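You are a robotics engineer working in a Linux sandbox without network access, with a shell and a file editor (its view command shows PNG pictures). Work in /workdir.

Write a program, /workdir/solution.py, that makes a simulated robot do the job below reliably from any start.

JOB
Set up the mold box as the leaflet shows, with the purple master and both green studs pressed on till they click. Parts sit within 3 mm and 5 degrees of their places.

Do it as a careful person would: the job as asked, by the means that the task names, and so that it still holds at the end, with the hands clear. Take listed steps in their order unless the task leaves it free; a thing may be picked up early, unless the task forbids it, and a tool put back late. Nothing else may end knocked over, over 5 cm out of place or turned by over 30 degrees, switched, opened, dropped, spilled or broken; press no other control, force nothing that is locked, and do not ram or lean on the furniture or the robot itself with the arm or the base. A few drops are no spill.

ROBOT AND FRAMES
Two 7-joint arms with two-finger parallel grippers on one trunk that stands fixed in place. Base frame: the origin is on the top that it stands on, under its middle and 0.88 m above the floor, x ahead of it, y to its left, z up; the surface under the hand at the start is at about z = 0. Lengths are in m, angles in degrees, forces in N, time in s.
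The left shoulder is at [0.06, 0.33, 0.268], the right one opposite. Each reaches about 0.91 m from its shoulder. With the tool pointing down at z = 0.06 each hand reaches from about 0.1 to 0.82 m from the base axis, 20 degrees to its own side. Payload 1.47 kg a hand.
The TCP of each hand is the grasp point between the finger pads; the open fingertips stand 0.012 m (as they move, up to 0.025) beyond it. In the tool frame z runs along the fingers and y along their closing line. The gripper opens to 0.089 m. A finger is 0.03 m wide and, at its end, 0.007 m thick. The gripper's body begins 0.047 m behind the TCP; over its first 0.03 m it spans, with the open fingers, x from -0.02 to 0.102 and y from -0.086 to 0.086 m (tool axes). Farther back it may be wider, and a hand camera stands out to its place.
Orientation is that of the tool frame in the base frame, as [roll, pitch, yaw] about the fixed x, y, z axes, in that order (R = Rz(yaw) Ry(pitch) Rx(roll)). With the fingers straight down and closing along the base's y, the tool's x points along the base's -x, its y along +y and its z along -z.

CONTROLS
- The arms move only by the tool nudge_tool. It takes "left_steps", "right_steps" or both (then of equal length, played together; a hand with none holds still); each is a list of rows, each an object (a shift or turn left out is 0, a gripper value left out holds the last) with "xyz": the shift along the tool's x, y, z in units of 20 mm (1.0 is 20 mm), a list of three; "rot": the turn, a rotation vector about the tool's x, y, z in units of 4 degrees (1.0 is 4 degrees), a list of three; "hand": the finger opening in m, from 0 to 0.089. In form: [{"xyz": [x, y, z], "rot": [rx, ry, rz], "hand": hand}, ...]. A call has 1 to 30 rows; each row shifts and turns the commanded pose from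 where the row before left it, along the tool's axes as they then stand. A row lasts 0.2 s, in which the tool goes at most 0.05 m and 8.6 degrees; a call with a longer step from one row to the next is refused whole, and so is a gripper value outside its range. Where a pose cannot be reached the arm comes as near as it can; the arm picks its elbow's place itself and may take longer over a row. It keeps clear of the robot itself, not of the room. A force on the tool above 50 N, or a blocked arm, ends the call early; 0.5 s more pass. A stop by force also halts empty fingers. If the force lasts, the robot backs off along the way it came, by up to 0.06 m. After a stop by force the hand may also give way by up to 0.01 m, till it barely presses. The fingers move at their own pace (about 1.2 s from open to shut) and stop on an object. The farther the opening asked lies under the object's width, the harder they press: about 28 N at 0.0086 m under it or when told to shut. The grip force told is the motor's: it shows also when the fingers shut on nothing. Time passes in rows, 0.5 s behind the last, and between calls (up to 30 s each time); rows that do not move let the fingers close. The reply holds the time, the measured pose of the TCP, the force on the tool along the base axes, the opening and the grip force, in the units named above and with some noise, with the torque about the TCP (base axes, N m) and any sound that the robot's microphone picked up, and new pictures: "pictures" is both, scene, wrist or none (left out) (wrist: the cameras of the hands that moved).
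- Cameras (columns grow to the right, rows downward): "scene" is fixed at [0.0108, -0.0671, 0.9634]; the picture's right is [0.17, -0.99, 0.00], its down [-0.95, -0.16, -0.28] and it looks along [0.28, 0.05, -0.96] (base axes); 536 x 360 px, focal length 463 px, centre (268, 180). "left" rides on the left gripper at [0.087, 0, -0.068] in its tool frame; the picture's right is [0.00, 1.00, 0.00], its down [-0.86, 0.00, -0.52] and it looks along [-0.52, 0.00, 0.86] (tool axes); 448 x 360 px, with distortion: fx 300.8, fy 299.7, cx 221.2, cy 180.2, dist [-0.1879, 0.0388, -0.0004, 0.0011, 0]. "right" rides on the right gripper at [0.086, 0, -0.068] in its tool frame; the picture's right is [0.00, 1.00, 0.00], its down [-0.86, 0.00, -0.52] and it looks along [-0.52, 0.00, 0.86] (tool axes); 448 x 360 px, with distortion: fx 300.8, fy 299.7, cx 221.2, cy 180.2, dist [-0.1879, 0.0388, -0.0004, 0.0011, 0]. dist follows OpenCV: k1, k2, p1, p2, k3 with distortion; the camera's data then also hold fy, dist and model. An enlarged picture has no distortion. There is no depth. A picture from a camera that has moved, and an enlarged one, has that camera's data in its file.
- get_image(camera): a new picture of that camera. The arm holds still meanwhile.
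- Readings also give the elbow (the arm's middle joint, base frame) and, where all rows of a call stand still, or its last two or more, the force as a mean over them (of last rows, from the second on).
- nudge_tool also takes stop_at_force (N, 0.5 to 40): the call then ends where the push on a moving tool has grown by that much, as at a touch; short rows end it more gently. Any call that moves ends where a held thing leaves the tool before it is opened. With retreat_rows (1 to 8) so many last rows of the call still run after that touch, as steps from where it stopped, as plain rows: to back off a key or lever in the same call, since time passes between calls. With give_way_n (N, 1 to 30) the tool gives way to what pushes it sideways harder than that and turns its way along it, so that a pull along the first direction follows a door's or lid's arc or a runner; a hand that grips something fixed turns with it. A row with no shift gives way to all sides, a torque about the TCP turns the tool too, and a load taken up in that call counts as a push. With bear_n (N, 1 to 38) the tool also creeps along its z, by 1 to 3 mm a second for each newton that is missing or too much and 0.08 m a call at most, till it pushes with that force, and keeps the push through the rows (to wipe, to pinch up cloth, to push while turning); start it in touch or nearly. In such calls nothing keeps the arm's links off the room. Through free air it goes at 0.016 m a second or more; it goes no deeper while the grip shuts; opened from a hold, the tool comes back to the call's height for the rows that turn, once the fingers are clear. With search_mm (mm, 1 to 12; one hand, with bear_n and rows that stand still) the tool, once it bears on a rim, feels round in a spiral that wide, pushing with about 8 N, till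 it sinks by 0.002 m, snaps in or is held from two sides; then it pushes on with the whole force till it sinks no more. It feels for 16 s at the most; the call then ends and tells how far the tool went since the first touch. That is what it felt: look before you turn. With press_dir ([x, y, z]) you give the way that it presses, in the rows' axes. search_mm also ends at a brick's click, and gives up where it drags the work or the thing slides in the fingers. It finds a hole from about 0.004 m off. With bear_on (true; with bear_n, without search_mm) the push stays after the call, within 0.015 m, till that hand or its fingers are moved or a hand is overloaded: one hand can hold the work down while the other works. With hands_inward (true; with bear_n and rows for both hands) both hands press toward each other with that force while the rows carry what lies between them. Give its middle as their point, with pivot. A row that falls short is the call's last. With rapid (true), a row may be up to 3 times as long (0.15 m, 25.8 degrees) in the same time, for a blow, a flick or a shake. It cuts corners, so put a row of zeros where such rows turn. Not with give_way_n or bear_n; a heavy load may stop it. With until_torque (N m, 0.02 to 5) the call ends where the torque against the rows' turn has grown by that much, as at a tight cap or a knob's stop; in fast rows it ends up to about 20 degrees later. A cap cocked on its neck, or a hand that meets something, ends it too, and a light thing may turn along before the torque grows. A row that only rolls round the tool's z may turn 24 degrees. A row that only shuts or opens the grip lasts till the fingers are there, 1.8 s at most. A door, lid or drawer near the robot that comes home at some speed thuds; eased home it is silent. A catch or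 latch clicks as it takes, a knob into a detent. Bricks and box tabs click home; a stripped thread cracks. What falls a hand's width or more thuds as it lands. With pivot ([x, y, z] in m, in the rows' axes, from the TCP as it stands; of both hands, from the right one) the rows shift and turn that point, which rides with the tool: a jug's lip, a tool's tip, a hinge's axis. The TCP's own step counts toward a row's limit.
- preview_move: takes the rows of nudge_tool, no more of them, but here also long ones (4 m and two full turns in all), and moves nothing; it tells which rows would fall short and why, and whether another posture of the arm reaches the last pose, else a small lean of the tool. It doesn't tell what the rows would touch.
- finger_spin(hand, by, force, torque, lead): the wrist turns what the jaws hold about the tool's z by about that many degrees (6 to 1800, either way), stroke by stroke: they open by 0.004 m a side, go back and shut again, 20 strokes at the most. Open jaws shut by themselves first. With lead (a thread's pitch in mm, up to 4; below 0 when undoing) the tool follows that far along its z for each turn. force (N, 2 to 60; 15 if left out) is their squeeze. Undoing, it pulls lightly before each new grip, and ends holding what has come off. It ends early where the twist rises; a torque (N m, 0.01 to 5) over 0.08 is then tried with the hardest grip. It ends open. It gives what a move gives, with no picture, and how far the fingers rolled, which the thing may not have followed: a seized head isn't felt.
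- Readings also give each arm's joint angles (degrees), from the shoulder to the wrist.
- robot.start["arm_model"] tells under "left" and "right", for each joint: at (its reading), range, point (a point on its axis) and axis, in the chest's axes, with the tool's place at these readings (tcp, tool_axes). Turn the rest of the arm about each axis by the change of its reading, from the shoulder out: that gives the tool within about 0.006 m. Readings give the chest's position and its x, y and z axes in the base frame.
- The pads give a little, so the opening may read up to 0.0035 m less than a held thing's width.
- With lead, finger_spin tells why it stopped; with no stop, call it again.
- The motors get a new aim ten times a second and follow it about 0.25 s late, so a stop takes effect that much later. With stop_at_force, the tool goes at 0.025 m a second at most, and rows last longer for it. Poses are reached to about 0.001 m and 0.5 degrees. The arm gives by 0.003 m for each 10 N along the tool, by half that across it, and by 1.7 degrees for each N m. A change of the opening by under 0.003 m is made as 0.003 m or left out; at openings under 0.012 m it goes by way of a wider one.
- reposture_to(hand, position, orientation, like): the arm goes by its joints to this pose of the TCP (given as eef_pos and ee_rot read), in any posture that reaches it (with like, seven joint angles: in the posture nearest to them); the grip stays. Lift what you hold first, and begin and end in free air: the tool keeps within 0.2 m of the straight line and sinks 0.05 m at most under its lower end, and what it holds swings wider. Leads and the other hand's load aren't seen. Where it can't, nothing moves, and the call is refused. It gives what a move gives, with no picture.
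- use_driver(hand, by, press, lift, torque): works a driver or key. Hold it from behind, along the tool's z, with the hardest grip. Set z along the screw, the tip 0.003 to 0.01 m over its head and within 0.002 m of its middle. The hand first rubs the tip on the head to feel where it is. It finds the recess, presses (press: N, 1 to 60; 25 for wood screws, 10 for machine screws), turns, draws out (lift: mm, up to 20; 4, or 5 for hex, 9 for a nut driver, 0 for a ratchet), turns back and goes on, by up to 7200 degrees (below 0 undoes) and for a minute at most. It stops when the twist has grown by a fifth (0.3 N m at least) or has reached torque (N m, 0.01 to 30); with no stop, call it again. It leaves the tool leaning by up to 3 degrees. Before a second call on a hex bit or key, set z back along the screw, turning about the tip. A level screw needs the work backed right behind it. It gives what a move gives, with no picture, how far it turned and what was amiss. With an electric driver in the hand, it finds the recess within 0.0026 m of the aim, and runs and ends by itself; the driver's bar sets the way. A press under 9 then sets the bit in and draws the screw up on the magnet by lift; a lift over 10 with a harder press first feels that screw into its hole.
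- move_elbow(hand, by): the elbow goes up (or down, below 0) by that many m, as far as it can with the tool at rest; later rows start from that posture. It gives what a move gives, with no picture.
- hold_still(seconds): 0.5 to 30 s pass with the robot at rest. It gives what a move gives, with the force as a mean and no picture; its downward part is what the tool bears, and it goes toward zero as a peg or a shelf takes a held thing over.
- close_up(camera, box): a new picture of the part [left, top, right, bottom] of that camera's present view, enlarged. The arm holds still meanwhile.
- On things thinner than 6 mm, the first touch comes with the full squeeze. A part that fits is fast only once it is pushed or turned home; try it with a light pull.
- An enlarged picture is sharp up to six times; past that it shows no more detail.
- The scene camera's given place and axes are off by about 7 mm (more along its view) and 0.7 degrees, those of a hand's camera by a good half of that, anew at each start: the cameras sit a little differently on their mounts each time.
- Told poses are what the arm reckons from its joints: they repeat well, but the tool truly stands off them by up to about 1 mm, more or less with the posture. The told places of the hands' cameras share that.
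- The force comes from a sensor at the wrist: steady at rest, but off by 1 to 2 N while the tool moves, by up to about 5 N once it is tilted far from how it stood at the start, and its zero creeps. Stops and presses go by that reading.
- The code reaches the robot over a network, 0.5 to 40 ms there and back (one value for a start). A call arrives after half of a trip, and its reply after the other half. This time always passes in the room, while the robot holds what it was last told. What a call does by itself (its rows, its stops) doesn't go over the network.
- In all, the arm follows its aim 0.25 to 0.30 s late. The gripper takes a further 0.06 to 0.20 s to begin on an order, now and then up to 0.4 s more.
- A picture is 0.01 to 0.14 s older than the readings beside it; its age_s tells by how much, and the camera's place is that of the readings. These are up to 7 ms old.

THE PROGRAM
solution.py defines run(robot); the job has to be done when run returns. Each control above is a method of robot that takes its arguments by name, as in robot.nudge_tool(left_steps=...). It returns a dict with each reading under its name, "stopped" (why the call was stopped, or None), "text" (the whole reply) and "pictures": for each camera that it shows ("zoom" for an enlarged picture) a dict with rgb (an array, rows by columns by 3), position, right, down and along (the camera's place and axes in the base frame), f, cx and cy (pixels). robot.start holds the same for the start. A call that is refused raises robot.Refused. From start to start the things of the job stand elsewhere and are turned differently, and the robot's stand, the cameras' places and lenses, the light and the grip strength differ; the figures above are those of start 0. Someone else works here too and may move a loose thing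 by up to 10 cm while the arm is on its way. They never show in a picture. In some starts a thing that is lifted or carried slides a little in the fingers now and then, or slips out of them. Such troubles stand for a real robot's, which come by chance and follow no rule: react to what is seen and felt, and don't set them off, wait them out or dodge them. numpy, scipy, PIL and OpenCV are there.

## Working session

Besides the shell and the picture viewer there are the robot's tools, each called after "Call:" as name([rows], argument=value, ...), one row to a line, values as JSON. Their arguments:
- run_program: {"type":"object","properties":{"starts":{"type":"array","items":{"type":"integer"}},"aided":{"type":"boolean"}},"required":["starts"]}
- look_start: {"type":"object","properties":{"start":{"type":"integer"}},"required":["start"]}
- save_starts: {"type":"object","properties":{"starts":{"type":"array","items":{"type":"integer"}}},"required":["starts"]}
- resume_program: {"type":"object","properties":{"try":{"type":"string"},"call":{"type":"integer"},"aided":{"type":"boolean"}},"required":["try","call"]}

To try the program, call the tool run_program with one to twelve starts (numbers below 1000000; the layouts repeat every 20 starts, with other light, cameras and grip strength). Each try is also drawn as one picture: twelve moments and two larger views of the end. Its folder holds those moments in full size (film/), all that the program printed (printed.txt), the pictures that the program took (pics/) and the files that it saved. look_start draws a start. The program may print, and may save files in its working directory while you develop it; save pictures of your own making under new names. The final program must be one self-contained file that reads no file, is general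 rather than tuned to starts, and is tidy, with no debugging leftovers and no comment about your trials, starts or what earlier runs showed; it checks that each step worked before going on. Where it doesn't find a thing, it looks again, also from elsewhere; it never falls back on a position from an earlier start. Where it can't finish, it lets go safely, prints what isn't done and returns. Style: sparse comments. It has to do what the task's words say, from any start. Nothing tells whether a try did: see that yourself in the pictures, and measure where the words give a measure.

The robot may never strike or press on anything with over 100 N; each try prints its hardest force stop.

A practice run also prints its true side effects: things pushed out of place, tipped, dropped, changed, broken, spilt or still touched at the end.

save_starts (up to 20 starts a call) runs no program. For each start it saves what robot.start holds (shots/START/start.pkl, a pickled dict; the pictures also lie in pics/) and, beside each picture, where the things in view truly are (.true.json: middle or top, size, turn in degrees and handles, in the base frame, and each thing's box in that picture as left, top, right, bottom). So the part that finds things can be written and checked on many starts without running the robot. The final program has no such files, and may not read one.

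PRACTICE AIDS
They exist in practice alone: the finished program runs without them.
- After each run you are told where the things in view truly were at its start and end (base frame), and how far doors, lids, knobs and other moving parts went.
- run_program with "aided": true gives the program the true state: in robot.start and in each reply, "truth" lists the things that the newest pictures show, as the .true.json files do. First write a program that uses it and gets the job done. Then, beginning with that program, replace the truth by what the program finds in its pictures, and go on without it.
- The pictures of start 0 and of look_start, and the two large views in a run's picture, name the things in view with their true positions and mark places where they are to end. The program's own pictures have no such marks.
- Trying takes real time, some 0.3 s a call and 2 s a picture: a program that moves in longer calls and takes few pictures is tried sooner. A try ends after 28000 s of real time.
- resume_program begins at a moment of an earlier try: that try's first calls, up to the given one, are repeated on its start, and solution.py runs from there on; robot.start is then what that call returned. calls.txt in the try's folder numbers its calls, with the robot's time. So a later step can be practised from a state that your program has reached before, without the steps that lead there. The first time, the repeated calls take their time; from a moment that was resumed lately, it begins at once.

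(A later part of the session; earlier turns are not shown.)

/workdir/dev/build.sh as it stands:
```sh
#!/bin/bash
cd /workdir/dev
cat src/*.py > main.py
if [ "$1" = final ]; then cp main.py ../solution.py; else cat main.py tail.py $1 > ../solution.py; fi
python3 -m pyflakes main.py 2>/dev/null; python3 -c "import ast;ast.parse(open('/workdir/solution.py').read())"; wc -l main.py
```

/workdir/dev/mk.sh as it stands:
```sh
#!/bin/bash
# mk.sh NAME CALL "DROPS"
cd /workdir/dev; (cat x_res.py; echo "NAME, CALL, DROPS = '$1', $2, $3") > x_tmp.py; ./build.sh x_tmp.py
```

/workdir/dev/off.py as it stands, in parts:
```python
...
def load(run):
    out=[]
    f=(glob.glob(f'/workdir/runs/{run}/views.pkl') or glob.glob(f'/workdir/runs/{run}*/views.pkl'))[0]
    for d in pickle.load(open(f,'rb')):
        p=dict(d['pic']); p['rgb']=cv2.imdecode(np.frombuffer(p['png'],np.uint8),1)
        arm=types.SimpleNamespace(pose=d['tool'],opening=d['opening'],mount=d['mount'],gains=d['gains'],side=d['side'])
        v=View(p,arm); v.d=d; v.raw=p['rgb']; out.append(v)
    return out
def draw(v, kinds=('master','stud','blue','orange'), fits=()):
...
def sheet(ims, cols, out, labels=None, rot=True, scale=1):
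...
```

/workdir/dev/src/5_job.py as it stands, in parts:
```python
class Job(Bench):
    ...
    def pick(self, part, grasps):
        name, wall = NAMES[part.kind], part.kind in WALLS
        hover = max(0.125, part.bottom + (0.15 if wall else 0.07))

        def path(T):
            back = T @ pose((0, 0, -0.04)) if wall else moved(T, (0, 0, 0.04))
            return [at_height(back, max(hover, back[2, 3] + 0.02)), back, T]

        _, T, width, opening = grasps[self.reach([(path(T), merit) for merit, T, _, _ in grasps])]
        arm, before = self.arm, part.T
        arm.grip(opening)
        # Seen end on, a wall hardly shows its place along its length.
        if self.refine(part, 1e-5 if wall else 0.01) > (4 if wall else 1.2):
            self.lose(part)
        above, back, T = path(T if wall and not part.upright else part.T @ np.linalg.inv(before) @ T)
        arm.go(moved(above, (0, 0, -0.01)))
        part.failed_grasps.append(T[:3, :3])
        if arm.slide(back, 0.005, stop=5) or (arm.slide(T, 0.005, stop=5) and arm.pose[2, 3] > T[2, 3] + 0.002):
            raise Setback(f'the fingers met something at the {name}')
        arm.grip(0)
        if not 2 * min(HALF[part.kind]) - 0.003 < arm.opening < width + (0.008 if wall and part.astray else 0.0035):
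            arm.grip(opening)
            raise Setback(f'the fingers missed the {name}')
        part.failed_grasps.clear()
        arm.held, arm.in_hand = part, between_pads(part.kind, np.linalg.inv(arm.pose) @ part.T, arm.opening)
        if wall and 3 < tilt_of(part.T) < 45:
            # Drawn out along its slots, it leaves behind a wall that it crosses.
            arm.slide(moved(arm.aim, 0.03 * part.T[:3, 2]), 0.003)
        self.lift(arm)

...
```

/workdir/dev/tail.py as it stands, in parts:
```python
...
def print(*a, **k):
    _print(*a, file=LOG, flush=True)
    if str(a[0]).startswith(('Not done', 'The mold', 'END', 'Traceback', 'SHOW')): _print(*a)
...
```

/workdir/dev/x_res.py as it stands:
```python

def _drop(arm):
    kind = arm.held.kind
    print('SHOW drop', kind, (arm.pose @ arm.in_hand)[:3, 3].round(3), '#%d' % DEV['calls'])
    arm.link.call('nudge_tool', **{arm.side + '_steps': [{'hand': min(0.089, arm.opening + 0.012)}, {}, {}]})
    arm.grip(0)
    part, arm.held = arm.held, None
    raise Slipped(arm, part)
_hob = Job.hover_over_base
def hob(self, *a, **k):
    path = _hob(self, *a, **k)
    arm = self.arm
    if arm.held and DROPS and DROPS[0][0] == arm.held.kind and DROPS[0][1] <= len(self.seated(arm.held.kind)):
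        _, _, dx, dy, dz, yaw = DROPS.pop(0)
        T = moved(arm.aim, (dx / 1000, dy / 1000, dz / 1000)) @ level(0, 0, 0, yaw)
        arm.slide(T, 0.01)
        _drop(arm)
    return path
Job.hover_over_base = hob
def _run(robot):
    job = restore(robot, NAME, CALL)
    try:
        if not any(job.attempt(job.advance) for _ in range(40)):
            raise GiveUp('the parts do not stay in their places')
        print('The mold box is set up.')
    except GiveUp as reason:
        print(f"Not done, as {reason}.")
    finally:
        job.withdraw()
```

Call:
resume_program(try="023_start20", call=255, aided=true)

```text
start 20: the program ran to its end; ended at 544 s after 153 calls; force stops 0; side effects: none; picture: runs/027_start20/film.png
truly, at the start (base frame, m): grooved base middle [0.288, 0.028, 0.022], turned -92.0 degrees; blue wall middle [0.261, 0.284, 0.036], turned -2.0 degrees; orange wall middle [0.281, -0.166, 0.036], turned -2.0 degrees; blue wall middle [0.259, 0.224, 0.036], turned -2.0 degrees; orange wall middle [0.279, -0.226, 0.036], turned -2.0 degrees; paperweight master middle [0.179, -0.002, 0.023], turned -149.0 degrees; locating stud middle [0.21, 0.152, 0.016], turned 177.0 degrees; locating stud middle [0.341, -0.079, 0.016], turned -3.0 degrees; paint shaker rubber cup middle [0.453, 0.23, 0.082], slid to -0.0 (shut 0.0, open 0.004); paint shaker middle [0.453, 0.23, 0.035], turned -90.0 degrees; mold box leaflet middle [0.495, -0.06, 0.133], turned -90.0 degrees; ultraviolet lamp middle [0.418, -0.42, 0.048], turned -90.0 degrees; paint shaker cord middle [0.627, 0.167, 0.062]; ultraviolet lamp start button middle [0.368, -0.485, 0.1], slid to -0.0 (shut 0.0, open 0.003); ultraviolet lamp tray middle [0.375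, -0.42, 0.019], slid to 0.0 (shut 0.0, open 0.13); mold making board middle [0.273, 0.029, 0.01], turned -92.0 degrees
truly, at the end (base frame, m): grooved base middle [0.288, 0.028, 0.022], turned -92.0 degrees; blue wall middle [0.297, 0.158, 0.036], turned 0.0 degrees; orange wall middle [0.29, -0.101, 0.036], turned 0.0 degrees; blue wall middle [0.242, 0.025, 0.048], turned 88.0 degrees; orange wall middle [0.279, -0.226, 0.036], turned -2.0 degrees; paperweight master middle [0.288, 0.028, 0.041], turned -149.0 degrees; locating stud middle [0.313, 0.002, 0.036], turned -69.0 degrees; locating stud middle [0.264, 0.054, 0.036], turned -90.0 degrees; ink bottle middle [0.568, -0.35, 0.578], turned -110.0 degrees; ink bottle middle [0.569, -0.304, 0.578], turned -58.0 degrees; ink bottle middle [0.565, -0.397, 0.578], turned -108.0 degrees; ink bottle middle [0.567, -0.252, 0.578], turned -100.0 degrees; ink bottle middle [0.567, -0.445, 0.578], turned -112.0 degrees; ink bottle middle [0.566, -0.493, 0.578], turned -91.0 degrees; resin stirrer head middle [0.396, 0.45, 0.299], slid to 0.0 (shut 0.0, open 0.11)
truly, parts that move: paint shaker rubber cup slides from 0 (shut) to 4 (open) mm: -0 at the start, -0 to -0 on the way, -0 at the end; ultraviolet lamp start button slides from 0 (shut) to 3 (open) mm: -0 at the start, -0 to -0 on the way, -0 at the end; ultraviolet lamp tray slides from 0 (shut) to 130 (open) mm: 0 at the start, 0 to 0 on the way, 0 at the end; resin bench first stack first drawer slides from 0 (shut) to 380 (open) mm: 0 at the start, 0 to 0 on the way, 0 at the end; resin stirrer head slides from 0 (shut) to 110 (open) mm: 0 at the start, 0 to 0 on the way, 0 at the end; resin stirrer paddle turns from 0 (shut) to 360 (open) degrees: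 0 at the start, 0 to 0 on the way, 0 at the end; resin stirrer power switch turns from 0 (shut) to 40 (open) degrees: -0 at the start, -0 to -0 on the way, -0 at the end
SHOW drop orange [ 0.292 -0.011  0.127] #277
Not done, as too many setbacks.
END calls 408 views 51 cpu 16
```

```bash
cd /workdir/runs; cut -c1-150 027_start20/log.txt | grep -v "stopped in row\|seated True\|HELD\|  base\|refine 0\.\|touch\|let go" | tail -n +3 | head -90
```

```text
SHOW drop orange [ 0.292 -0.011  0.127] #277
Setback: the orange wall slipped out of the fingers
  inspect 1.15 right orange [ 0.2871 -0.0151  0.0766] tilt 10 az -1 | err [-0.9 -4.1  1.6] true [0.288, -0.011, 0.075] yaw -2 tilt 0
  refine 1.42 n48 orange [ 0.2871 -0.0152  0.0766] tilt 10 az -1 | err [-0.9 -4.2  1.6] true [0.288, -0.011, 0.075] yaw -2 tilt 0
  picked #297 right head -1 w 0.0059 in_hand [-0.0005  0.      0.0295] q [ 32.  -2.  25. 130.  -5.  62.  61.]
STEP #303 advance ['orange'] t=438 cpu=3
  seated False drift 3.7 [2] blue [0.3276 0.025  0.0483] tilt 0 az -92 | err [-6.4  2.   0.3] true [0.334, 0.023, 0.048] yaw -92 tilt 14
  seated False drift 4.9 [2] blue [0.2476 0.0264 0.0483] tilt 0 az -92 | err [5.6 1.4 0.3] true [0.242, 0.025, 0.048] yaw 88 tilt 14
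  seated False drift 4.4 [2] blue [0.328  0.0223 0.0484] tilt 0 az -92 | err [-6.  -0.7  0.4] true [0.334, 0.023, 0.048] yaw -92 tilt 14
  seated False drift 4.8 [2] blue [0.248  0.0246 0.0484] tilt 0 az -92 | err [ 6.  -0.4  0.4] true [0.242, 0.025, 0.048] yaw 88 tilt 14
One blue wall does not sit right.
One blue wall does not sit right.
STEP #311 advance ['blue'] t=442 cpu=3
  inspect 0.38 right blue [0.3341 0.0233 0.0482] tilt 14 az -92 | err [0.1 0.3 0.2] true [0.334, 0.023, 0.048] yaw -92 tilt 14
  picked #326 right head 88 w 0.0059 in_hand [-0.0002  0.      0.0279] q [ 23.   9.  24. 118.   8.  63. -44.]
STEP #333 advance ['blue'] t=478 cpu=5
  inspect 0.34 right blue [0.2416 0.0254 0.0481] tilt 13 az -92 | err [-0.4  0.4  0.1] true [0.242, 0.025, 0.048] yaw 88 tilt 14
  refine 4.38 n48 blue [0.2415 0.0254 0.0481] tilt 13 az -91 | err [-0.5  0.4  0.1] true [0.242, 0.025, 0.048] yaw 88 tilt 14
Setback: the blue wall is not where it was
  inspect 0.38 right blue [0.2411 0.0253 0.0485] tilt 11 az -92 | err [-0.9  0.3  0.5] true [0.242, 0.025, 0.048] yaw 88 tilt 14
  refine 4.39 n48 blue [0.2416 0.0253 0.0485] tilt 11 az -91 | err [-0.4  0.3  0.5] true [0.242, 0.025, 0.048] yaw 88 tilt 14
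Setback: the blue wall is not where it was
  inspect 0.31 right blue [0.2408 0.0251 0.0486] tilt 11 az -92 | err [-1.2  0.1  0.6] true [0.242, 0.025, 0.048] yaw 88 tilt 14
  refine 4.31 n48 blue [0.2393 0.0252 0.0486] tilt 11 az -89 | err [-2.7  0.2  0.6] true [0.242, 0.025, 0.048] yaw 88 tilt 14
Setback: the blue wall is not where it was
  inspect 0.50 right blue [0.2411 0.0257 0.0455] tilt 12 az -92 | err [-0.9  0.7 -2.5] true [0.242, 0.025, 0.048] yaw 88 tilt 14
  refine 4.17 n48 blue [0.2425 0.0256 0.0455] tilt 12 az -91 | err [ 0.5  0.6 -2.5] true [0.242, 0.025, 0.048] yaw 88 tilt 14
Setback: the blue wall is not where it was
  inspect 0.41 right blue [0.2412 0.025  0.0486] tilt 12 az -92 | err [-0.8 -0.   0.6] true [0.242, 0.025, 0.048] yaw 88 tilt 14
  refine 4.41 n48 blue [0.2413 0.025  0.0486] tilt 12 az -91 | err [-0.7 -0.   0.6] true [0.242, 0.025, 0.048] yaw 88 tilt 14
Setback: the blue wall is not where it was
  inspect 0.33 right blue [0.2413 0.0255 0.0483] tilt 12 az -92 | err [-0.7  0.5  0.3] true [0.242, 0.025, 0.048] yaw 88 tilt 14
  refine 4.34 n48 blue [0.2415 0.0255 0.0483] tilt 12 az -91 | err [-0.5  0.5  0.3] true [0.242, 0.025, 0.048] yaw 88 tilt 14
Setback: the blue wall is not where it was
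  inspect 0.39 right blue [0.2404 0.025  0.048 ] tilt 12 az -92 | err [-1.6  0.   0. ] true [0.242, 0.025, 0.048] yaw 88 tilt 14
  refine 4.36 n48 blue [0.2421 0.025  0.048 ] tilt 12 az -91 | err [ 0.1 -0.   0. ] true [0.242, 0.025, 0.048] yaw 88 tilt 14
Setback: the blue wall is not where it was
  inspect 0.39 right blue [0.241  0.0253 0.0485] tilt 12 az -92 | err [-1.   0.3  0.5] true [0.242, 0.025, 0.048] yaw 88 tilt 14
  refine 4.43 n48 blue [0.2411 0.0253 0.0485] tilt 12 az -91 | err [-0.9  0.3  0.5] true [0.242, 0.025, 0.048] yaw 88 tilt 14
Setback: the blue wall is not where it was
Not done, as too many setbacks.
END calls 408 views 51 cpu 16
```

```bash
cd /workdir/dev; python3 - <<'E'
import sys; sys.path.insert(0,'/workdir/dev')
from off import *
vs=load('027_start20'); a=[v for v in vs if v.d['tag'][-2]=='inspect'][:2]; b=[v for v in vs if v.d['tag'][-3]=='pick' and v.d['call']>333][:2]
sheet([draw(v,(k,),[(kk,T) for kk,T,s in v.d['parts'] if kk==k]) for k,l in (('orange',a),('blue',b)) for v in l],4,'/workdir/v/a.png',scale=0.9)
E
```

```text
(no output)
```

View /workdir/v/a.png

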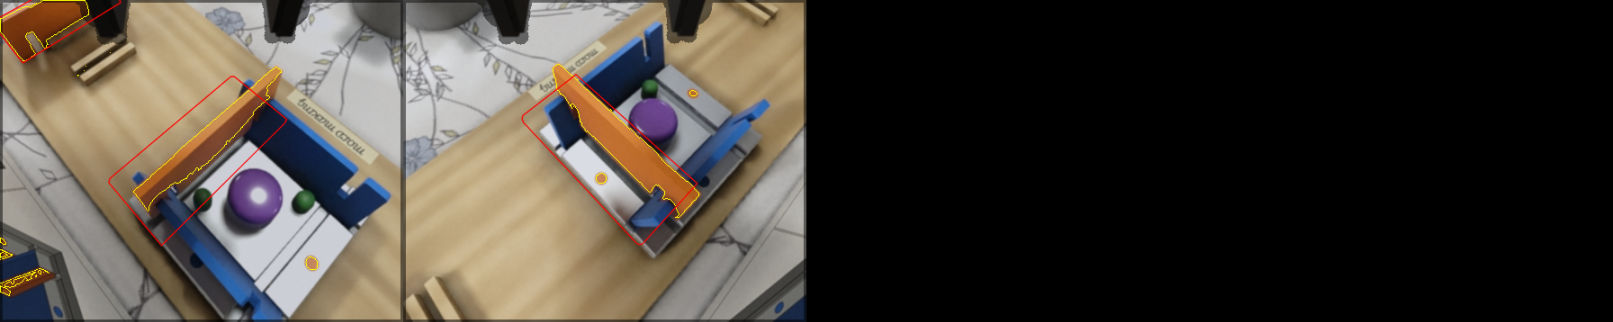

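```bash
cd /workdir/dev; python3 - <<'E'
import sys; sys.path.insert(0,'/workdir/dev')
from off import *
vs=load('027_start20'); b=[v for v in vs if v.d['tag'][-2]=='refine' and v.d['call']>333][:2]
print(b[0].d['tag'])
sheet([draw(v,(k,),[(kk,T) for kk,T,s in v.d['parts'] if kk==k]) for k,l in (('blue',b),) for v in l],2,'/workdir/v/a.png',scale=1)
E
```

```text
['g', 'pick', 'g', 'refine', 'outline']
```

View /workdir/v/a.png

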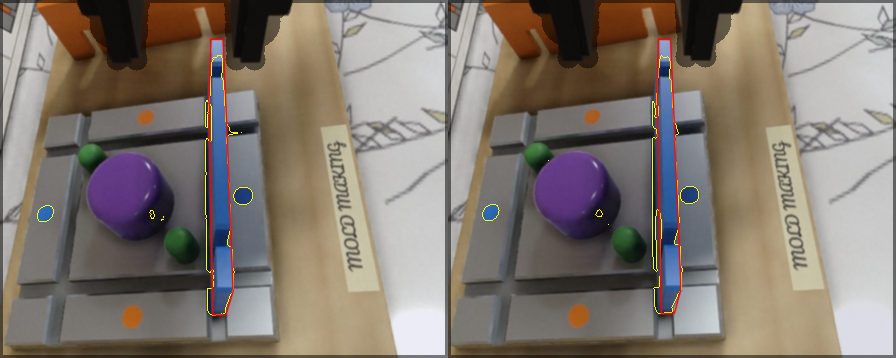

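```bash
cd /workdir/dev; sed -i 's/> (4 if wall else 1.2)/> (5.5 if wall else 1.2)/' src/5_job.py;  ./mk.sh 023_start20 255 "[('orange',0,5,0,0,0),('orange',0,10,-12,0,15),('orange',1,20,20,5,0),('orange',1,0,-10,0,30)]"
```

```text
1651 main.py
```

Call:
resume_program(try="023_start20", call=255, aided=true)

```text
start 20: the program ran to its end; ended at 952 s after 401 calls; force stops 0; side effects: none; picture: runs/028_start20/film.png
truly, at the start (base frame, m): grooved base middle [0.288, 0.028, 0.022], turned -92.0 degrees; blue wall middle [0.261, 0.284, 0.036], turned -2.0 degrees; orange wall middle [0.281, -0.166, 0.036], turned -2.0 degrees; blue wall middle [0.259, 0.224, 0.036], turned -2.0 degrees; orange wall middle [0.279, -0.226, 0.036], turned -2.0 degrees; paperweight master middle [0.179, -0.002, 0.023], turned -149.0 degrees; locating stud middle [0.21, 0.152, 0.016], turned 177.0 degrees; locating stud middle [0.341, -0.079, 0.016], turned -3.0 degrees; paint shaker rubber cup middle [0.453, 0.23, 0.082], slid to -0.0 (shut 0.0, open 0.004); paint shaker middle [0.453, 0.23, 0.035], turned -90.0 degrees; mold box leaflet middle [0.495, -0.06, 0.133], turned -90.0 degrees; ultraviolet lamp middle [0.418, -0.42, 0.048], turned -90.0 degrees; paint shaker cord middle [0.627, 0.167, 0.062]; ultraviolet lamp start button middle [0.368, -0.485, 0.1], slid to -0.0 (shut 0.0, open 0.003); ultraviolet lamp tray middle [0.375, -0.42, 0.019], slid to 0.0 (shut 0.0, open 0.13); mold making board middle [0.273, 0.029, 0.01], turned -92.0 degrees
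truly, at the end (base frame, m): grooved base middle [0.288, 0.029, 0.022], turned -91.0 degrees; blue wall middle [0.328, 0.027, 0.048], turned 89.0 degrees; orange wall middle [0.288, -0.012, 0.048], turned 179.0 degrees; blue wall middle [0.248, 0.028, 0.048], turned 89.0 degrees; orange wall middle [0.288, 0.068, 0.048], turned 179.0 degrees; paperweight master middle [0.288, 0.029, 0.041], turned -148.0 degrees; locating stud middle [0.313, 0.003, 0.036], turned -68.0 degrees; locating stud middle [0.263, 0.055, 0.036], turned -89.0 degrees; ink bottle middle [0.568, -0.35, 0.578], turned -110.0 degrees; ink bottle middle [0.569, -0.304, 0.578], turned -58.0 degrees; ink bottle middle [0.565, -0.397, 0.578], turned -108.0 degrees; ink bottle middle [0.567, -0.252, 0.578], turned -100.0 degrees; ink bottle middle [0.567, -0.445, 0.578], turned -112.0 degrees; ink bottle middle [0.566, -0.493, 0.578], turned -91.0 degrees; resin stirrer head middle [0.396, 0.45, 0.299], slid to 0.0 (shut 0.0, open 0.11)
truly, parts that move: paint shaker rubber cup slides from 0 (shut) to 4 (open) mm: -0 at the start, -0 to -0 on the way, -0 at the end; ultraviolet lamp start button slides from 0 (shut) to 3 (open) mm: -0 at the start, -0 to -0 on the way, -0 at the end; ultraviolet lamp tray slides from 0 (shut) to 130 (open) mm: 0 at the start, 0 to 0 on the way, 0 at the end; resin bench first stack first drawer slides from 0 (shut) to 380 (open) mm: 0 at the start, 0 to 0 on the way, 0 at the end; resin stirrer head slides from 0 (shut) to 110 (open) mm: 0 at the start, 0 to 0 on the way, 0 at the end; resin stirrer paddle turns from 0 (shut) to 360 (open) degrees: 0 at the start, 0 to 0 on the way, 0 at the end; resin stirrer power switch turns from 0 (shut) to 40 (open) degrees: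 -0 at the start, -0 to -0 on the way, -0 at the end
SHOW drop orange [ 0.293 -0.011  0.127] #277
SHOW drop orange [ 0.298 -0.023  0.127] #323
SHOW drop orange [0.308 0.089 0.132] #512
SHOW drop orange [0.288 0.059 0.127] #579
The mold box is set up.
END calls 656 views 72 cpu 20
```

```bash
cd /workdir/runs; cut -c1-150 028_start20/log.txt | grep -v "stopped in row\|seated True\|HELD\|  base\|refine 0\.\|touch\|let go\|picked" | tail -n +2 | head -90
```

```text
SHOW drop orange [ 0.293 -0.011  0.127] #277
Setback: the orange wall slipped out of the fingers
  inspect 1.10 right orange [ 0.2925 -0.0138  0.075 ] tilt 0 az -2 | err [-1.5 -1.8 -0. ] true [0.294, -0.012, 0.075] yaw -2 tilt 0
STEP #303 advance ['orange'] t=440 cpu=2
SHOW drop orange [ 0.298 -0.023  0.127] #323
Setback: the orange wall slipped out of the fingers
  inspect 0.89 right orange [ 0.299  -0.0483  0.0341] tilt 87 az -57 | err [ 0.   0.7 -0.9] true [0.299, -0.049, 0.035] yaw -56 tilt 86
  refine 1.99 n48 orange [ 0.2992 -0.0482  0.0341] tilt 87 az -56 | err [ 0.2  0.8 -0.9] true [0.299, -0.049, 0.035] yaw -56 tilt 86
  handed over #352 left 0.0059
STEP #360 advance ['orange'] t=524 cpu=6
  seated False drift -0.6 [2] blue [0.3284 0.0284 0.0486] tilt 0 az -92 | err [-5.6  0.4  0.6] true [0.334, 0.028, 0.048] yaw -92 tilt 14
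  seated False drift 0.3 [2] blue [0.2484 0.0298 0.0486] tilt 0 az -92 | err [ 5.4 -0.2  0.6] true [0.243, 0.03, 0.048] yaw 88 tilt 14
  seated False drift 0.4 [2] blue [0.3286 0.0273 0.0485] tilt 0 az -92 | err [-5.4 -0.7  0.5] true [0.334, 0.028, 0.048] yaw -92 tilt 14
  seated False drift 0.2 [2] blue [0.2487 0.03   0.0485] tilt 0 az -92 | err [5.7 0.  0.5] true [0.243, 0.03, 0.048] yaw 88 tilt 14
One blue wall does not sit right.
One blue wall does not sit right.
STEP #369 advance ['blue'] t=532 cpu=6
  inspect 1.07 left blue [0.3333 0.0286 0.0485] tilt 16 az -92 | err [-0.7  0.6  0.5] true [0.334, 0.028, 0.048] yaw -92 tilt 14
STEP #390 advance ['blue'] t=564 cpu=8
  inspect 0.36 left blue [0.242  0.0314 0.0483] tilt 12 az -92 | err [-1.   0.4  0.3] true [0.243, 0.031, 0.048] yaw 89 tilt 14
  refine 2.39 n48 blue [0.243  0.0314 0.0483] tilt 12 az -90 | err [-0.   0.4  0.3] true [0.243, 0.031, 0.048] yaw 89 tilt 14
STEP #410 advance ['blue'] t=595 cpu=9
  refine 1.48 n48 blue [ 0.2306 -0.0703  0.036 ] tilt 0 az -179 | err [0.6 0.7 0. ] true [0.23, -0.071, 0.036] yaw 0 tilt 0
STEP #432 advance ['blue'] t=625 cpu=10
STEP #458 advance ['orange'] t=657 cpu=11
STEP #490 advance ['orange'] t=699 cpu=12
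SHOW drop orange [0.308 0.089 0.132] #512
Setback: the orange wall slipped out of the fingers
  inspect 0.45 left orange [0.3148 0.1528 0.012 ] tilt 90 az 7 | err [-0.2  2.8  0. ] true [0.315, 0.15, 0.012] yaw 6 tilt 90
  refine 1.08 n48 orange [0.3149 0.152  0.012 ] tilt 90 az 6 | err [-0.1  2.   0. ] true [0.315, 0.15, 0.012] yaw 6 tilt 90
  handed over #547 right 0.0059
STEP #557 advance ['orange'] t=806 cpu=15
  refine 1.11 n48 orange [0.2992 0.1594 0.036 ] tilt 0 az -180 | err [-0.8  1.4  0. ] true [0.3, 0.158, 0.036] yaw 180 tilt 0
SHOW drop orange [0.288 0.059 0.127] #579
Setback: the orange wall slipped out of the fingers
  inspect 0.39 left orange [0.268  0.0317 0.078 ] tilt 90 az 156 | err [ 0.  -0.3  0. ] true [0.268, 0.032, 0.078] yaw 156 tilt 90
  handed over #610 right 0.0059
STEP #620 advance ['orange'] t=904 cpu=19
STEP #649 advance [] t=942 cpu=20
The mold box is set up.
END calls 656 views 72 cpu 20
```

```bash
cd /workdir/dev; cp -r src src_028; sed -i 's/^SEED, DROPS = .*/SEED, DROPS = 0, dict(master=1, stud=2, blue=0, orange=0)/' x_drop.py; ./build.sh x_drop.py
```

```text
1651 main.py
```

Call:
run_program(starts=[42,43,44,47,49,50], aided=true)

```text
start 42: the program ran to its end; ended at 281 s after 206 calls; force stops 0; side effects: none; picture: runs/029_start42/film.png
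truly, at the start (base frame, m): grooved base middle [0.198, -0.1, 0.022], turned -94.0 degrees; blue wall middle [0.265, 0.248, 0.036], turned 0.0 degrees; orange wall middle [0.299, -0.202, 0.036], turned 0.0 degrees; blue wall middle [0.265, 0.188, 0.036], turned 0.0 degrees; orange wall middle [0.299, -0.262, 0.036], turned 0.0 degrees; paperweight master middle [0.209, 0.135, 0.023], turned 123.0 degrees; ultraviolet lamp start button middle [0.368, -0.485, 0.1], slid to -0.0 (shut 0.0, open 0.003); mold box leaflet middle [0.508, -0.079, 0.133], turned -90.0 degrees; ultraviolet lamp middle [0.418, -0.42, 0.048], turned -90.0 degrees; paint shaker plug middle [0.673, 0.15, 0.24], turned -90.0 degrees; ultraviolet lamp plug middle [0.672, -0.52, 0.24], turned -90.0 degrees; ultraviolet lamp tray middle [0.375, -0.42, 0.019], slid to 0.0 (shut 0.0, open 0.13); paint shaker rubber cup middle [0.453, 0.23, 0.082], slid to -0.0 (shut 0.0, open 0.004); paint shaker cord middle [0.627, 0.167, 0.062]; felt wiping block middle [0.523, -0.62, 0.017], turned -90.0 degrees; coaster mold middle [0.382, -0.66, 0.01], turned -180.0 degrees
truly, at the end (base frame, m): grooved base middle [0.233, -0.101, 0.022], turned -94.0 degrees; blue wall middle [0.265, 0.248, 0.036], turned 0.0 degrees; orange wall middle [0.299, -0.202, 0.036], turned 0.0 degrees; blue wall middle [0.265, 0.188, 0.036], turned 0.0 degrees; orange wall middle [0.299, -0.262, 0.036], turned 0.0 degrees; paperweight master middle [0.233, -0.101, 0.041], turned 76.0 degrees; locating stud middle [0.213, 0.051, 0.016], turned 148.0 degrees; locating stud middle [0.213, -0.081, 0.037], turned 41.0 degrees; ink bottle middle [0.568, -0.35, 0.578], turned -110.0 degrees; ink bottle middle [0.569, -0.304,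 0.578], turned -58.0 degrees; ink bottle middle [0.565, -0.397, 0.578], turned -108.0 degrees; ink bottle middle [0.567, -0.252, 0.578], turned -100.0 degrees; ink bottle middle [0.567, -0.445, 0.578], turned -112.0 degrees; ink bottle middle [0.566, -0.493, 0.578], turned -91.0 degrees; resin stirrer head middle [0.396, 0.45, 0.299], slid to 0.0 (shut 0.0, open 0.11)
truly, parts that move: ultraviolet lamp start button slides from 0 (shut) to 3 (open) mm: -0 at the start, -0 to -0 on the way, -0 at the end; ultraviolet lamp tray slides from 0 (shut) to 130 (open) mm: 0 at the start, 0 to 0 on the way, 0 at the end; paint shaker rubber cup slides from 0 (shut) to 4 (open) mm: -0 at the start, -0 to -0 on the way, -0 at the end; resin stirrer head slides from 0 (shut) to 110 (open) mm: 0 at the start, 0 to 0 on the way, 0 at the end; resin stirrer paddle turns from 0 (shut) to 360 (open) degrees: 0 at the start, 0 to 0 on the way, 0 at the end; resin stirrer power switch turns from 0 (shut) to 40 (open) degrees: -0 at the start, -0 to -0 on the way, -0 at the end; resin bench first stack first drawer slides from 0 (shut) to 380 (open) mm: 0 at the start, 0 to 0 on the way, 0 at the end
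SHOW drop master [0.22  0.103 0.119] #102
SHOW drop stud [ 0.217 -0.082  0.106] #176
Not done, as too many setbacks. Not in place: stud, stud, blue wall, blue wall, orange wall, orange wall.
END calls 206 views 51 cpu 17

start 43: the program ran to its end; ended at 246 s after 177 calls; force stops 0; side effects: none; picture: runs/029_start43/film.png
truly, at the start (base frame, m): grooved base middle [0.207, 0.052, 0.022], turned 113.0 degrees; blue wall middle [0.228, 0.3, 0.036], turned 2.0 degrees; orange wall middle [0.277, -0.149, 0.036], turned 2.0 degrees; blue wall middle [0.23, 0.24, 0.036], turned 2.0 degrees; orange wall middle [0.279, -0.209, 0.036], turned 2.0 degrees; paperweight master middle [0.307, 0.196, 0.023], turned -66.0 degrees; locating stud middle [0.257, 0.333, 0.016], turned 88.0 degrees; locating stud middle [0.227, 0.324, 0.016], turned -91.0 degrees; mold box leaflet middle [0.489, -0.013, 0.133], turned -88.0 degrees; paint shaker rubber cup middle [0.453, 0.28, 0.082], slid to -0.0 (shut 0.0, open 0.004); paint shaker plug middle [0.673, 0.2, 0.24], turned -90.0 degrees; paint shaker middle [0.453, 0.28, 0.035], turned -90.0 degrees; resin stirrer head middle [0.396, 0.5, 0.299], slid to 0.0 (shut 0.0, open 0.11); ultraviolet lamp middle [0.418, -0.37, 0.048], turned -90.0 degrees; paint shaker cord middle [0.627, 0.217, 0.062]; resin stirrer paddle middle [0.348, 0.5, 0.184], turned to 0.0 degrees (shut 0.0, open 360.0)
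truly, at the end (base frame, m): grooved base middle [0.207, 0.052, 0.022], turned 113.0 degrees; blue wall middle [0.228, 0.3, 0.036], turned 2.0 degrees; orange wall middle [0.277, -0.149, 0.036], turned 2.0 degrees; blue wall middle [0.23, 0.24, 0.036], turned 2.0 degrees; orange wall middle [0.279, -0.209, 0.036], turned 2.0 degrees; paperweight master middle [0.207, 0.052, 0.041], turned -66.0 degrees; locating stud middle [0.256, 0.334, 0.016], turned 160.0 degrees; locating stud middle [0.176, 0.062, 0.039], turned 34.0 degrees; ink bottle middle [0.565, -0.347, 0.578], turned -108.0 degrees; ink bottle middle [0.568, -0.3, 0.578], turned -110.0 degrees; ink bottle middle [0.567, -0.395, 0.578], turned -112.0 degrees; ink bottle middle [0.569, -0.253, 0.578], turned -58.0 degrees; ink bottle middle [0.567, -0.443, 0.578], turned -91.0 degrees; ink bottle middle [0.567, -0.202, 0.578], turned -100.0 degrees; resin stirrer head middle [0.396, 0.5, 0.299], slid to 0.0 (shut 0.0, open 0.11)
truly, parts that move: paint shaker rubber cup slides from 0 (shut) to 4 (open) mm: -0 at the start, -0 to -0 on the way, -0 at the end; resin stirrer head slides from 0 (shut) to 110 (open) mm: 0 at the start, 0 to 0 on the way, 0 at the end; resin stirrer paddle turns from 0 (shut) to 360 (open) degrees: 0 at the start, 0 to 0 on the way, 0 at the end; resin stirrer power switch turns from 0 (shut) to 40 (open) degrees: -0 at the start, -0 to -0 on the way, -0 at the end; ultraviolet lamp start button slides from 0 (shut) to 3 (open) mm: -0 at the start, -0 to -0 on the way, -0 at the end; ultraviolet lamp tray slides from 0 (shut) to 130 (open) mm: 0 at the start, 0 to 0 on the way, 0 at the end; resin bench first stack first drawer slides from 0 (shut) to 380 (open) mm: 0 at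 the start, 0 to 0 on the way, 0 at the end; resin bench first stack second drawer slides from 0 (shut) to 380 (open) mm: 0 at the start, 0 to 0 on the way, 0 at the end
SHOW drop stud [0.179 0.063 0.101] #148
Not done, as too many setbacks. Not in place: stud, stud, blue wall, blue wall, orange wall, orange wall.
END calls 177 views 45 cpu 15

start 44: the program ran to its end; ended at 895 s after 609 calls; force stops 0; side effects: none; picture: runs/029_start44/film.png
truly, at the start (base frame, m): grooved base middle [0.145, -0.1, 0.022], turned -9.0 degrees; blue wall middle [0.215, 0.245, 0.036], turned 0.0 degrees; orange wall middle [0.249, -0.205, 0.036], turned 0.0 degrees; blue wall middle [0.215, 0.185, 0.036], turned 0.0 degrees; orange wall middle [0.249, -0.265, 0.036], turned 0.0 degrees; paperweight master middle [0.126, 0.047, 0.02], turned 34.0 degrees; locating stud middle [0.26, -0.173, 0.016], turned 124.0 degrees; locating stud middle [0.329, -0.148, 0.016], turned 125.0 degrees; ultraviolet lamp plug middle [0.622, -0.52, 0.24], turned -90.0 degrees; ultraviolet lamp start button middle [0.318, -0.485, 0.1], slid to -0.0 (shut 0.0, open 0.003); ultraviolet lamp middle [0.368, -0.42, 0.048], turned -90.0 degrees; ultraviolet lamp cord middle [0.575, -0.497, 0.061]; mold box leaflet middle [0.486, -0.079, 0.133], turned -90.0 degrees; paint shaker plug middle [0.623, 0.15, 0.24], turned -90.0 degrees; ultraviolet lamp tray middle [0.325, -0.42, 0.019], slid to 0.0 (shut 0.0, open 0.13); felt wiping block middle [0.473, -0.62, 0.017], turned -90.0 degrees
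truly, at the end (base frame, m): grooved base middle [0.185, -0.101, 0.022], turned -13.0 degrees; blue wall middle [0.195, -0.062, 0.048], turned -13.0 degrees; orange wall middle [0.269, -0.229, 0.023], turned 2.0 degrees; blue wall middle [0.176, -0.14, 0.048], turned -13.0 degrees; orange wall middle [0.25, -0.265, 0.036], turned 0.0 degrees; paperweight master middle [0.185, -0.101, 0.041], turned 17.0 degrees; locating stud middle [0.155, -0.12, 0.036], turned 77.0 degrees; locating stud middle [0.216, -0.082, 0.036], turned 69.0 degrees; ink bottle middle [0.518, -0.35, 0.578], turned -110.0 degrees; ink bottle middle [0.519, -0.304, 0.578], turned -58.0 degrees; ink bottle middle [0.515, -0.397, 0.578], turned -108.0 degrees; ink bottle middle [0.517, -0.252, 0.578], turned -100.0 degrees; ink bottle middle [0.517, -0.445, 0.578], turned -112.0 degrees; ink bottle middle [0.516, -0.493, 0.578], turned -91.0 degrees
truly, parts that move: ultraviolet lamp start button slides from 0 (shut) to 3 (open) mm: -0 at the start, -0 to -0 on the way, -0 at the end; ultraviolet lamp tray slides from 0 (shut) to 130 (open) mm: 0 at the start, 0 to 0 on the way, 0 at the end; paint shaker rubber cup slides from 0 (shut) to 4 (open) mm: -0 at the start, -0 to -0 on the way, -0 at the end; resin stirrer power switch turns from 0 (shut) to 40 (open) degrees: -0 at the start, -0 to -0 on the way, -0 at the end; resin stirrer paddle turns from 0 (shut) to 360 (open) degrees: 0 at the start, 0 to 0 on the way, 0 at the end; resin bench first stack first drawer slides from 0 (shut) to 380 (open) mm: 0 at the start, 0 to 0 on the way, 0 at the end
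SHOW drop master [ 0.2   -0.015  0.115] #130
Not done, as too many setbacks. Not in place: orange wall, orange wall.
END calls 609 views 157 cpu 55

start 47: the program ran to its end; ended at 201 s after 148 calls; force stops 0; side effects: none; picture: runs/029_start47/film.png
truly, at the start (base frame, m): grooved base middle [0.3, -0.01, 0.022], turned -90.0 degrees; blue wall middle [0.265, 0.245, 0.036], turned 0.0 degrees; orange wall middle [0.299, -0.205, 0.036], turned 0.0 degrees; blue wall middle [0.265, 0.185, 0.036], turned 0.0 degrees; orange wall middle [0.299, -0.265, 0.036], turned 0.0 degrees; paperweight master middle [0.224, -0.155, 0.023], turned -79.0 degrees; locating stud middle [0.163, 0.195, 0.007], turned -111.0 degrees; locating stud middle [0.334, -0.103, 0.016], turned -49.0 degrees; ultraviolet lamp middle [0.418, -0.42, 0.048], turned -90.0 degrees; ultraviolet lamp start button middle [0.368, -0.485, 0.1], slid to -0.0 (shut 0.0, open 0.003); ultraviolet lamp tray middle [0.375, -0.42, 0.019], slid to 0.0 (shut 0.0, open 0.13); paint shaker rubber cup middle [0.453, 0.23, 0.082], slid to -0.0 (shut 0.0, open 0.004); mold box leaflet middle [0.517, -0.073, 0.133], turned -88.0 degrees; paint shaker middle [0.453, 0.23, 0.035], turned -90.0 degrees; mold making board middle [0.285, -0.01, 0.01], turned -90.0 degrees; ultraviolet lamp cord middle [0.625, -0.497, 0.061]
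truly, at the end (base frame, m): grooved base middle [0.3, -0.01, 0.022], turned -90.0 degrees; blue wall middle [0.265, 0.245, 0.036], turned 0.0 degrees; orange wall middle [0.299, -0.205, 0.036], turned 0.0 degrees; blue wall middle [0.265, 0.185, 0.036], turned 0.0 degrees; orange wall middle [0.299, -0.265, 0.036], turned 0.0 degrees; paperweight master middle [0.3, -0.01, 0.041], turned -34.0 degrees; locating stud middle [0.163, 0.195, 0.007], turned -111.0 degrees; locating stud middle [0.254, 0.03, 0.032], turned 92.0 degrees; ink bottle middle [0.568, -0.35, 0.578], turned -110.0 degrees; ink bottle middle [0.569, -0.304, 0.578], turned -58.0 degrees; ink bottle middle [0.565, -0.397, 0.578], turned -108.0 degrees; ink bottle middle [0.567, -0.252, 0.578], turned -100.0 degrees; ink bottle middle [0.567, -0.445, 0.578], turned -112.0 degrees; ink bottle middle [0.566, -0.493, 0.578], turned -91.0 degrees
truly, parts that move: ultraviolet lamp start button slides from 0 (shut) to 3 (open) mm: -0 at the start, -0 to -0 on the way, -0 at the end; ultraviolet lamp tray slides from 0 (shut) to 130 (open) mm: 0 at the start, 0 to 0 on the way, 0 at the end; paint shaker rubber cup slides from 0 (shut) to 4 (open) mm: -0 at the start, -0 to -0 on the way, -0 at the end; resin stirrer power switch turns from 0 (shut) to 40 (open) degrees: -0 at the start, -0 to -0 on the way, -0 at the end; resin bench first stack first drawer slides from 0 (shut) to 380 (open) mm: 0 at the start, 0 to 0 on the way, 0 at the end; resin stirrer paddle turns from 0 (shut) to 360 (open) degrees: 0 at the start, 0 to 0 on the way, 0 at the end
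SHOW drop stud [ 0.292 -0.002  0.1  ] #119
Not done, as too many setbacks. Not in place: stud, stud, blue wall, blue wall, orange wall, orange wall.
END calls 148 views 42 cpu 12

start 49: the program ran to its end; ended at 318 s after 235 calls; force stops 0; side effects: none; picture: runs/029_start49/film.png
truly, at the start (base frame, m): grooved base middle [0.207, 0.021, 0.022], turned 22.0 degrees; blue wall middle [0.255, 0.266, 0.036], turned -1.0 degrees; orange wall middle [0.285, -0.185, 0.036], turned -1.0 degrees; blue wall middle [0.255, 0.206, 0.036], turned -1.0 degrees; orange wall middle [0.284, -0.245, 0.036], turned -1.0 degrees; paperweight master middle [0.178, -0.225, 0.023], turned -106.0 degrees; locating stud middle [0.176, 0.235, 0.016], turned -52.0 degrees; locating stud middle [0.331, 0.03, 0.016], turned 110.0 degrees; mold box leaflet middle [0.517, -0.06, 0.133], turned -92.0 degrees; ultraviolet lamp middle [0.418, -0.42, 0.048], turned -90.0 degrees; paint shaker rubber cup middle [0.453, 0.23, 0.082], slid to -0.0 (shut 0.0, open 0.004); paint shaker plug middle [0.673, 0.15, 0.24], turned -90.0 degrees; ultraviolet lamp tray middle [0.375, -0.42, 0.019], slid to 0.0 (shut 0.0, open 0.13); paint shaker middle [0.453, 0.23, 0.035], turned -90.0 degrees; mold making board middle [0.273, 0.01, 0.01], turned -91.0 degrees; paint shaker cord middle [0.627, 0.167, 0.062]
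truly, at the end (base frame, m): grooved base middle [0.223, 0.022, 0.022], turned 21.0 degrees; blue wall middle [0.255, 0.266, 0.036], turned -1.0 degrees; orange wall middle [0.285, -0.185, 0.036], turned -1.0 degrees; blue wall middle [0.255, 0.206, 0.036], turned -1.0 degrees; orange wall middle [0.285, -0.245, 0.036], turned -1.0 degrees; paperweight master middle [0.223, 0.022, 0.041], turned -79.0 degrees; locating stud middle [0.066, 0.207, 0.007], turned -163.0 degrees; locating stud middle [0.396, 0.141, 0.007], turned -102.0 degrees; ink bottle middle [0.568, -0.35, 0.578], turned -110.0 degrees; ink bottle middle [0.569, -0.304, 0.578], turned -58.0 degrees; ink bottle middle [0.565, -0.397, 0.578], turned -108.0 degrees; ink bottle middle [0.567, -0.252, 0.578], turned -100.0 degrees; ink bottle middle [0.567, -0.445, 0.578], turned -112.0 degrees; ink bottle middle [0.566, -0.493, 0.578], turned -91.0 degrees
truly, parts that move: paint shaker rubber cup slides from 0 (shut) to 4 (open) mm: -0 at the start, -0 to -0 on the way, -0 at the end; ultraviolet lamp tray slides from 0 (shut) to 130 (open) mm: 0 at the start, 0 to 0 on the way, 0 at the end; resin stirrer paddle turns from 0 (shut) to 360 (open) degrees: 0 at the start, 0 to 0 on the way, 0 at the end; resin stirrer power switch turns from 0 (shut) to 40 (open) degrees: -0 at the start, -0 to -0 on the way, -0 at the end; resin bench first stack first drawer slides from 0 (shut) to 380 (open) mm: 0 at the start, 0 to 0 on the way, 0 at the end; ultraviolet lamp start button slides from 0 (shut) to 3 (open) mm: -0 at the start, -0 to -0 on the way, -0 at the end
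SHOW drop master [0.224 0.023 0.112] #81
SHOW drop stud [0.236 0.045 0.101] #172
Not done, as too many setbacks. Not in place: stud, stud, blue wall, blue wall, orange wall, orange wall.
END calls 235 views 61 cpu 29

start 50: the program ran to its end; ended at 206 s after 146 calls; force stops 0; side effects: none; picture: runs/029_start50/film.png
truly, at the start (base frame, m): grooved base middle [0.231, 0.007, 0.022], turned 83.0 degrees; blue wall middle [0.263, 0.267, 0.036], turned -2.0 degrees; orange wall middle [0.281, -0.184, 0.036], turned -2.0 degrees; blue wall middle [0.261, 0.207, 0.036], turned -2.0 degrees; orange wall middle [0.279, -0.244, 0.036], turned -2.0 degrees; paperweight master middle [0.282, -0.309, 0.014], turned -1.0 degrees; locating stud middle [0.137, 0.149, 0.007], turned -114.0 degrees; locating stud middle [0.298, -0.151, 0.016], turned 93.0 degrees; paint shaker rubber cup middle [0.453, 0.23, 0.082], slid to -0.0 (shut 0.0, open 0.004); mold box leaflet middle [0.516, -0.067, 0.133], turned -91.0 degrees; paint shaker middle [0.453, 0.23, 0.035], turned -90.0 degrees; ultraviolet lamp middle [0.418, -0.42, 0.048], turned -90.0 degrees; mold making board middle [0.274, 0.012, 0.01], turned -92.0 degrees; ultraviolet lamp start button middle [0.368, -0.485, 0.1], slid to -0.0 (shut 0.0, open 0.003); ultraviolet lamp tray middle [0.375, -0.42, 0.019], slid to 0.0 (shut 0.0, open 0.13); paint shaker cord middle [0.627, 0.167, 0.062]
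truly, at the end (base frame, m): grooved base middle [0.231, 0.007, 0.022], turned 83.0 degrees; blue wall middle [0.263, 0.267, 0.036], turned -2.0 degrees; orange wall middle [0.281, -0.184, 0.036], turned -2.0 degrees; blue wall middle [0.261, 0.207, 0.036], turned -2.0 degrees; orange wall middle [0.279, -0.244, 0.036], turned -2.0 degrees; paperweight master middle [0.231, 0.007, 0.041], turned 118.0 degrees; locating stud middle [0.137, 0.149, 0.007], turned -114.0 degrees; locating stud middle [0.209, 0.036, 0.037], turned -99.0 degrees; ink bottle middle [0.568, -0.35, 0.578], turned -110.0 degrees; ink bottle middle [0.569, -0.304, 0.578], turned -58.0 degrees; ink bottle middle [0.565, -0.397, 0.578], turned -108.0 degrees; ink bottle middle [0.567, -0.252, 0.578], turned -100.0 degrees; ink bottle middle [0.567, -0.445, 0.578], turned -112.0 degrees; ink bottle middle [0.566, -0.493, 0.578], turned -91.0 degrees; resin stirrer head middle [0.396, 0.45, 0.299], slid to 0.0 (shut 0.0, open 0.11)
truly, parts that move: paint shaker rubber cup slides from 0 (shut) to 4 (open) mm: -0 at the start, -0 to -0 on the way, -0 at the end; ultraviolet lamp start button slides from 0 (shut) to 3 (open) mm: -0 at the start, -0 to -0 on the way, -0 at the end; ultraviolet lamp tray slides from 0 (shut) to 130 (open) mm: 0 at the start, 0 to 0 on the way, 0 at the end; resin stirrer paddle turns from 0 (shut) to 360 (open) degrees: 0 at the start, 0 to 0 on the way, 0 at the end; resin stirrer power switch turns from 0 (shut) to 40 (open) degrees: -0 at the start, -0 to -0 on the way, -0 at the end; resin bench first stack first drawer slides from 0 (shut) to 380 (open) mm: 0 at the start, 0 to 0 on the way, 0 at the end; resin stirrer head slides from 0 (shut) to 110 (open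) mm: 0 at the start, 0 to 0 on the way, 0 at the end
SHOW drop stud [0.214 0.028 0.102] #117
Not done, as too many setbacks. Not in place: stud, stud, blue wall, blue wall, orange wall, orange wall.
END calls 146 views 42 cpu 12
```

```bash
cd /workdir/runs; for s in 42 43 47 50; do echo "== $s"; sed -n '/SHOW drop stud/,$p' 029_start$s/log.txt | grep -v "shade" | cut -c1-150 | sed -n '2,6p'; done; echo == 49;  sed -n '/SHOW drop stud/,$p' 029_start49/log.txt | grep -v "shade" | cut -c1-150 | head -24;  echo == 44;  sed -n '/advance ..orange/,$p' 029_start44/log.txt | grep -v "shade\|stopped in row.*force\|seated True" | cut -c1-170 | head -50
```

```text
== 42
Setback: the stud slipped out of the fingers
Setback: the stud is not where it was
Setback: the stud is not where it was
Setback: the stud is not where it was
Setback: the stud is not where it was
== 43
Setback: the stud slipped out of the fingers
Setback: the stud is not where it was
Setback: the stud is not where it was
Setback: the stud is not where it was
Setback: the stud is not where it was
== 47
Setback: the stud slipped out of the fingers
Setback: the stud is not where it was
Setback: the stud is not where it was
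Setback: the stud is not where it was
Setback: the stud is not where it was
== 50
Setback: the stud slipped out of the fingers
Setback: the stud is not where it was
Setback: the stud is not where it was
Setback: the stud is not where it was
Setback: the stud is not where it was
== 49
SHOW drop stud [0.236 0.045 0.101] #172
Setback: the stud slipped out of the fingers
  inspect 0.27 left stud [0.3822 0.1823 0.007 ] tilt 90 az 89 | err [ 0.2  1.3 -0. ] true [0.382, 0.181, 0.007] yaw -3 tilt 90
  refine 0.53 n48 stud [0.3825 0.1826 0.007 ] tilt 90 az 87 | err [ 0.5  1.6 -0. ] true [0.382, 0.181, 0.007] yaw -3 tilt 90
      #193 nudge_tool ['stopped in row 4 (left hand): the held thing left the tool; the commanded pose is now the measured one']
Setback: the stud slipped out of the fingers
  inspect 0.18 left stud [0.3884 0.1471 0.007 ] tilt 90 az 150 | err [ 0.4  1.1 -0. ] true [0.388, 0.146, 0.007] yaw -121 tilt 90
  refine 0.03 n48 stud [0.3884 0.1471 0.007 ] tilt 90 az 149 | err [ 0.4  1.1 -0. ] true [0.388, 0.146, 0.007] yaw -121 tilt 90
      #210 nudge_tool ['stopped in row 1 (left hand): the held thing left the tool; the commanded pose is now the measured one']
Setback: the fingers missed the stud
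  inspect 0.10 left stud [0.3961 0.1416 0.007 ] tilt 90 az 169 | err [ 0.1  0.6 -0. ] true [0.396, 0.141, 0.007] yaw -102 tilt 90
Setback: out of reach
  inspect 0.06 left stud [0.3963 0.1416 0.007 ] tilt 90 az 168 | err [ 0.3  0.6 -0. ] true [0.396, 0.141, 0.007] yaw -102 tilt 90
Setback: out of reach
  inspect 0.06 left stud [0.3962 0.1417 0.007 ] tilt 90 az 168 | err [ 0.2  0.7 -0. ] true [0.396, 0.141, 0.007] yaw -102 tilt 90
Setback: out of reach
  inspect 0.09 left stud [0.3962 0.1418 0.007 ] tilt 90 az 169 | err [ 0.2  0.8 -0. ] true [0.396, 0.141, 0.007] yaw -102 tilt 90
Setback: out of reach
  inspect 0.06 left stud [0.3964 0.1419 0.007 ] tilt 90 az 168 | err [ 0.4  0.9 -0. ] true [0.396, 0.141, 0.007] yaw -102 tilt 90
Setback: out of reach
Not done, as too many setbacks. Not in place: stud, stud, blue wall, blue wall, orange wall, orange wall.
END calls 235 views 61 cpu 29
== 44
STEP #334 advance ['orange'] t=493 cpu=26
  refine 0.06 n36 blue [ 0.1948 -0.0619  0.0479] tilt 0 az -12 | err [-0.2  0.1 -0.1] true [0.195, -0.062, 0.048] yaw -13 tilt 0
  refine 0.12 n48 blue [ 0.177  -0.1397  0.0479] tilt 0 az -12 | err [ 1.   0.3 -0.1] true [0.176, -0.14, 0.048] yaw -13 tilt 0
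  refine 0.25 n48 orange [ 0.2505 -0.2051  0.036 ] tilt 0 az 0 | err [ 0.5 -0.1 -0. ] true [0.25, -0.205, 0.036] yaw 0 tilt 0
  refine 0.74 n48 orange [ 0.2505 -0.2042  0.036 ] tilt 0 az 0 | err [ 0.5  0.8 -0. ] true [0.25, -0.205, 0.036] yaw 0 tilt 0
      #350 nudge_tool ['stopped in row 8 (right hand): the held thing left the tool; the commanded pose is now the measured one']
Setback: the orange wall slipped out of the fingers
Setback: that was no orange wall
Setback: that was no orange wall
Setback: that was no orange wall
Setback: that was no orange wall
Setback: that was no orange wall
Setback: that was no orange wall
  inspect 0.99 right orange [ 0.2702 -0.2287  0.0205] tilt 90 az -178 | err [ 1.2  0.3 -2.5] true [0.269, -0.229, 0.023] yaw 2 tilt 90
Setback: out of reach
Not done, as too many setbacks. Not in place: orange wall, orange wall.
END calls 609 views 157 cpu 55
```

```bash
cd /workdir/dev; python3 - <<'E'
import sys; sys.path.insert(0,'/workdir/dev')
from off import *
vs=load('029_start44'); b=[v for v in vs if v.d['tag'][-2]=='inspect' and v.d['call']>350]
print([v.d['call'] for v in b]); b=b[:6]+b[-2:]
print([(t['centre'],t['yaw'],t['tilt']) for t in b[0].d['truth'] if 'orange' in t['name']])
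sheet([draw(v,('orange',),[(kk,T) for kk,T,s in v.d['parts'] if kk=='orange']) for v in b],4,'/workdir/v/a.png',[v.d['call'] for v in b],scale=0.9)
E
```

```text
[356, 358, 397, 400, 439, 441, 479, 482, 521, 524, 563, 566, 604, 607]
[([0.269, -0.229, 0.023], 2.0, 90), ([0.25, -0.265, 0.036], 0.0, 0)]
```

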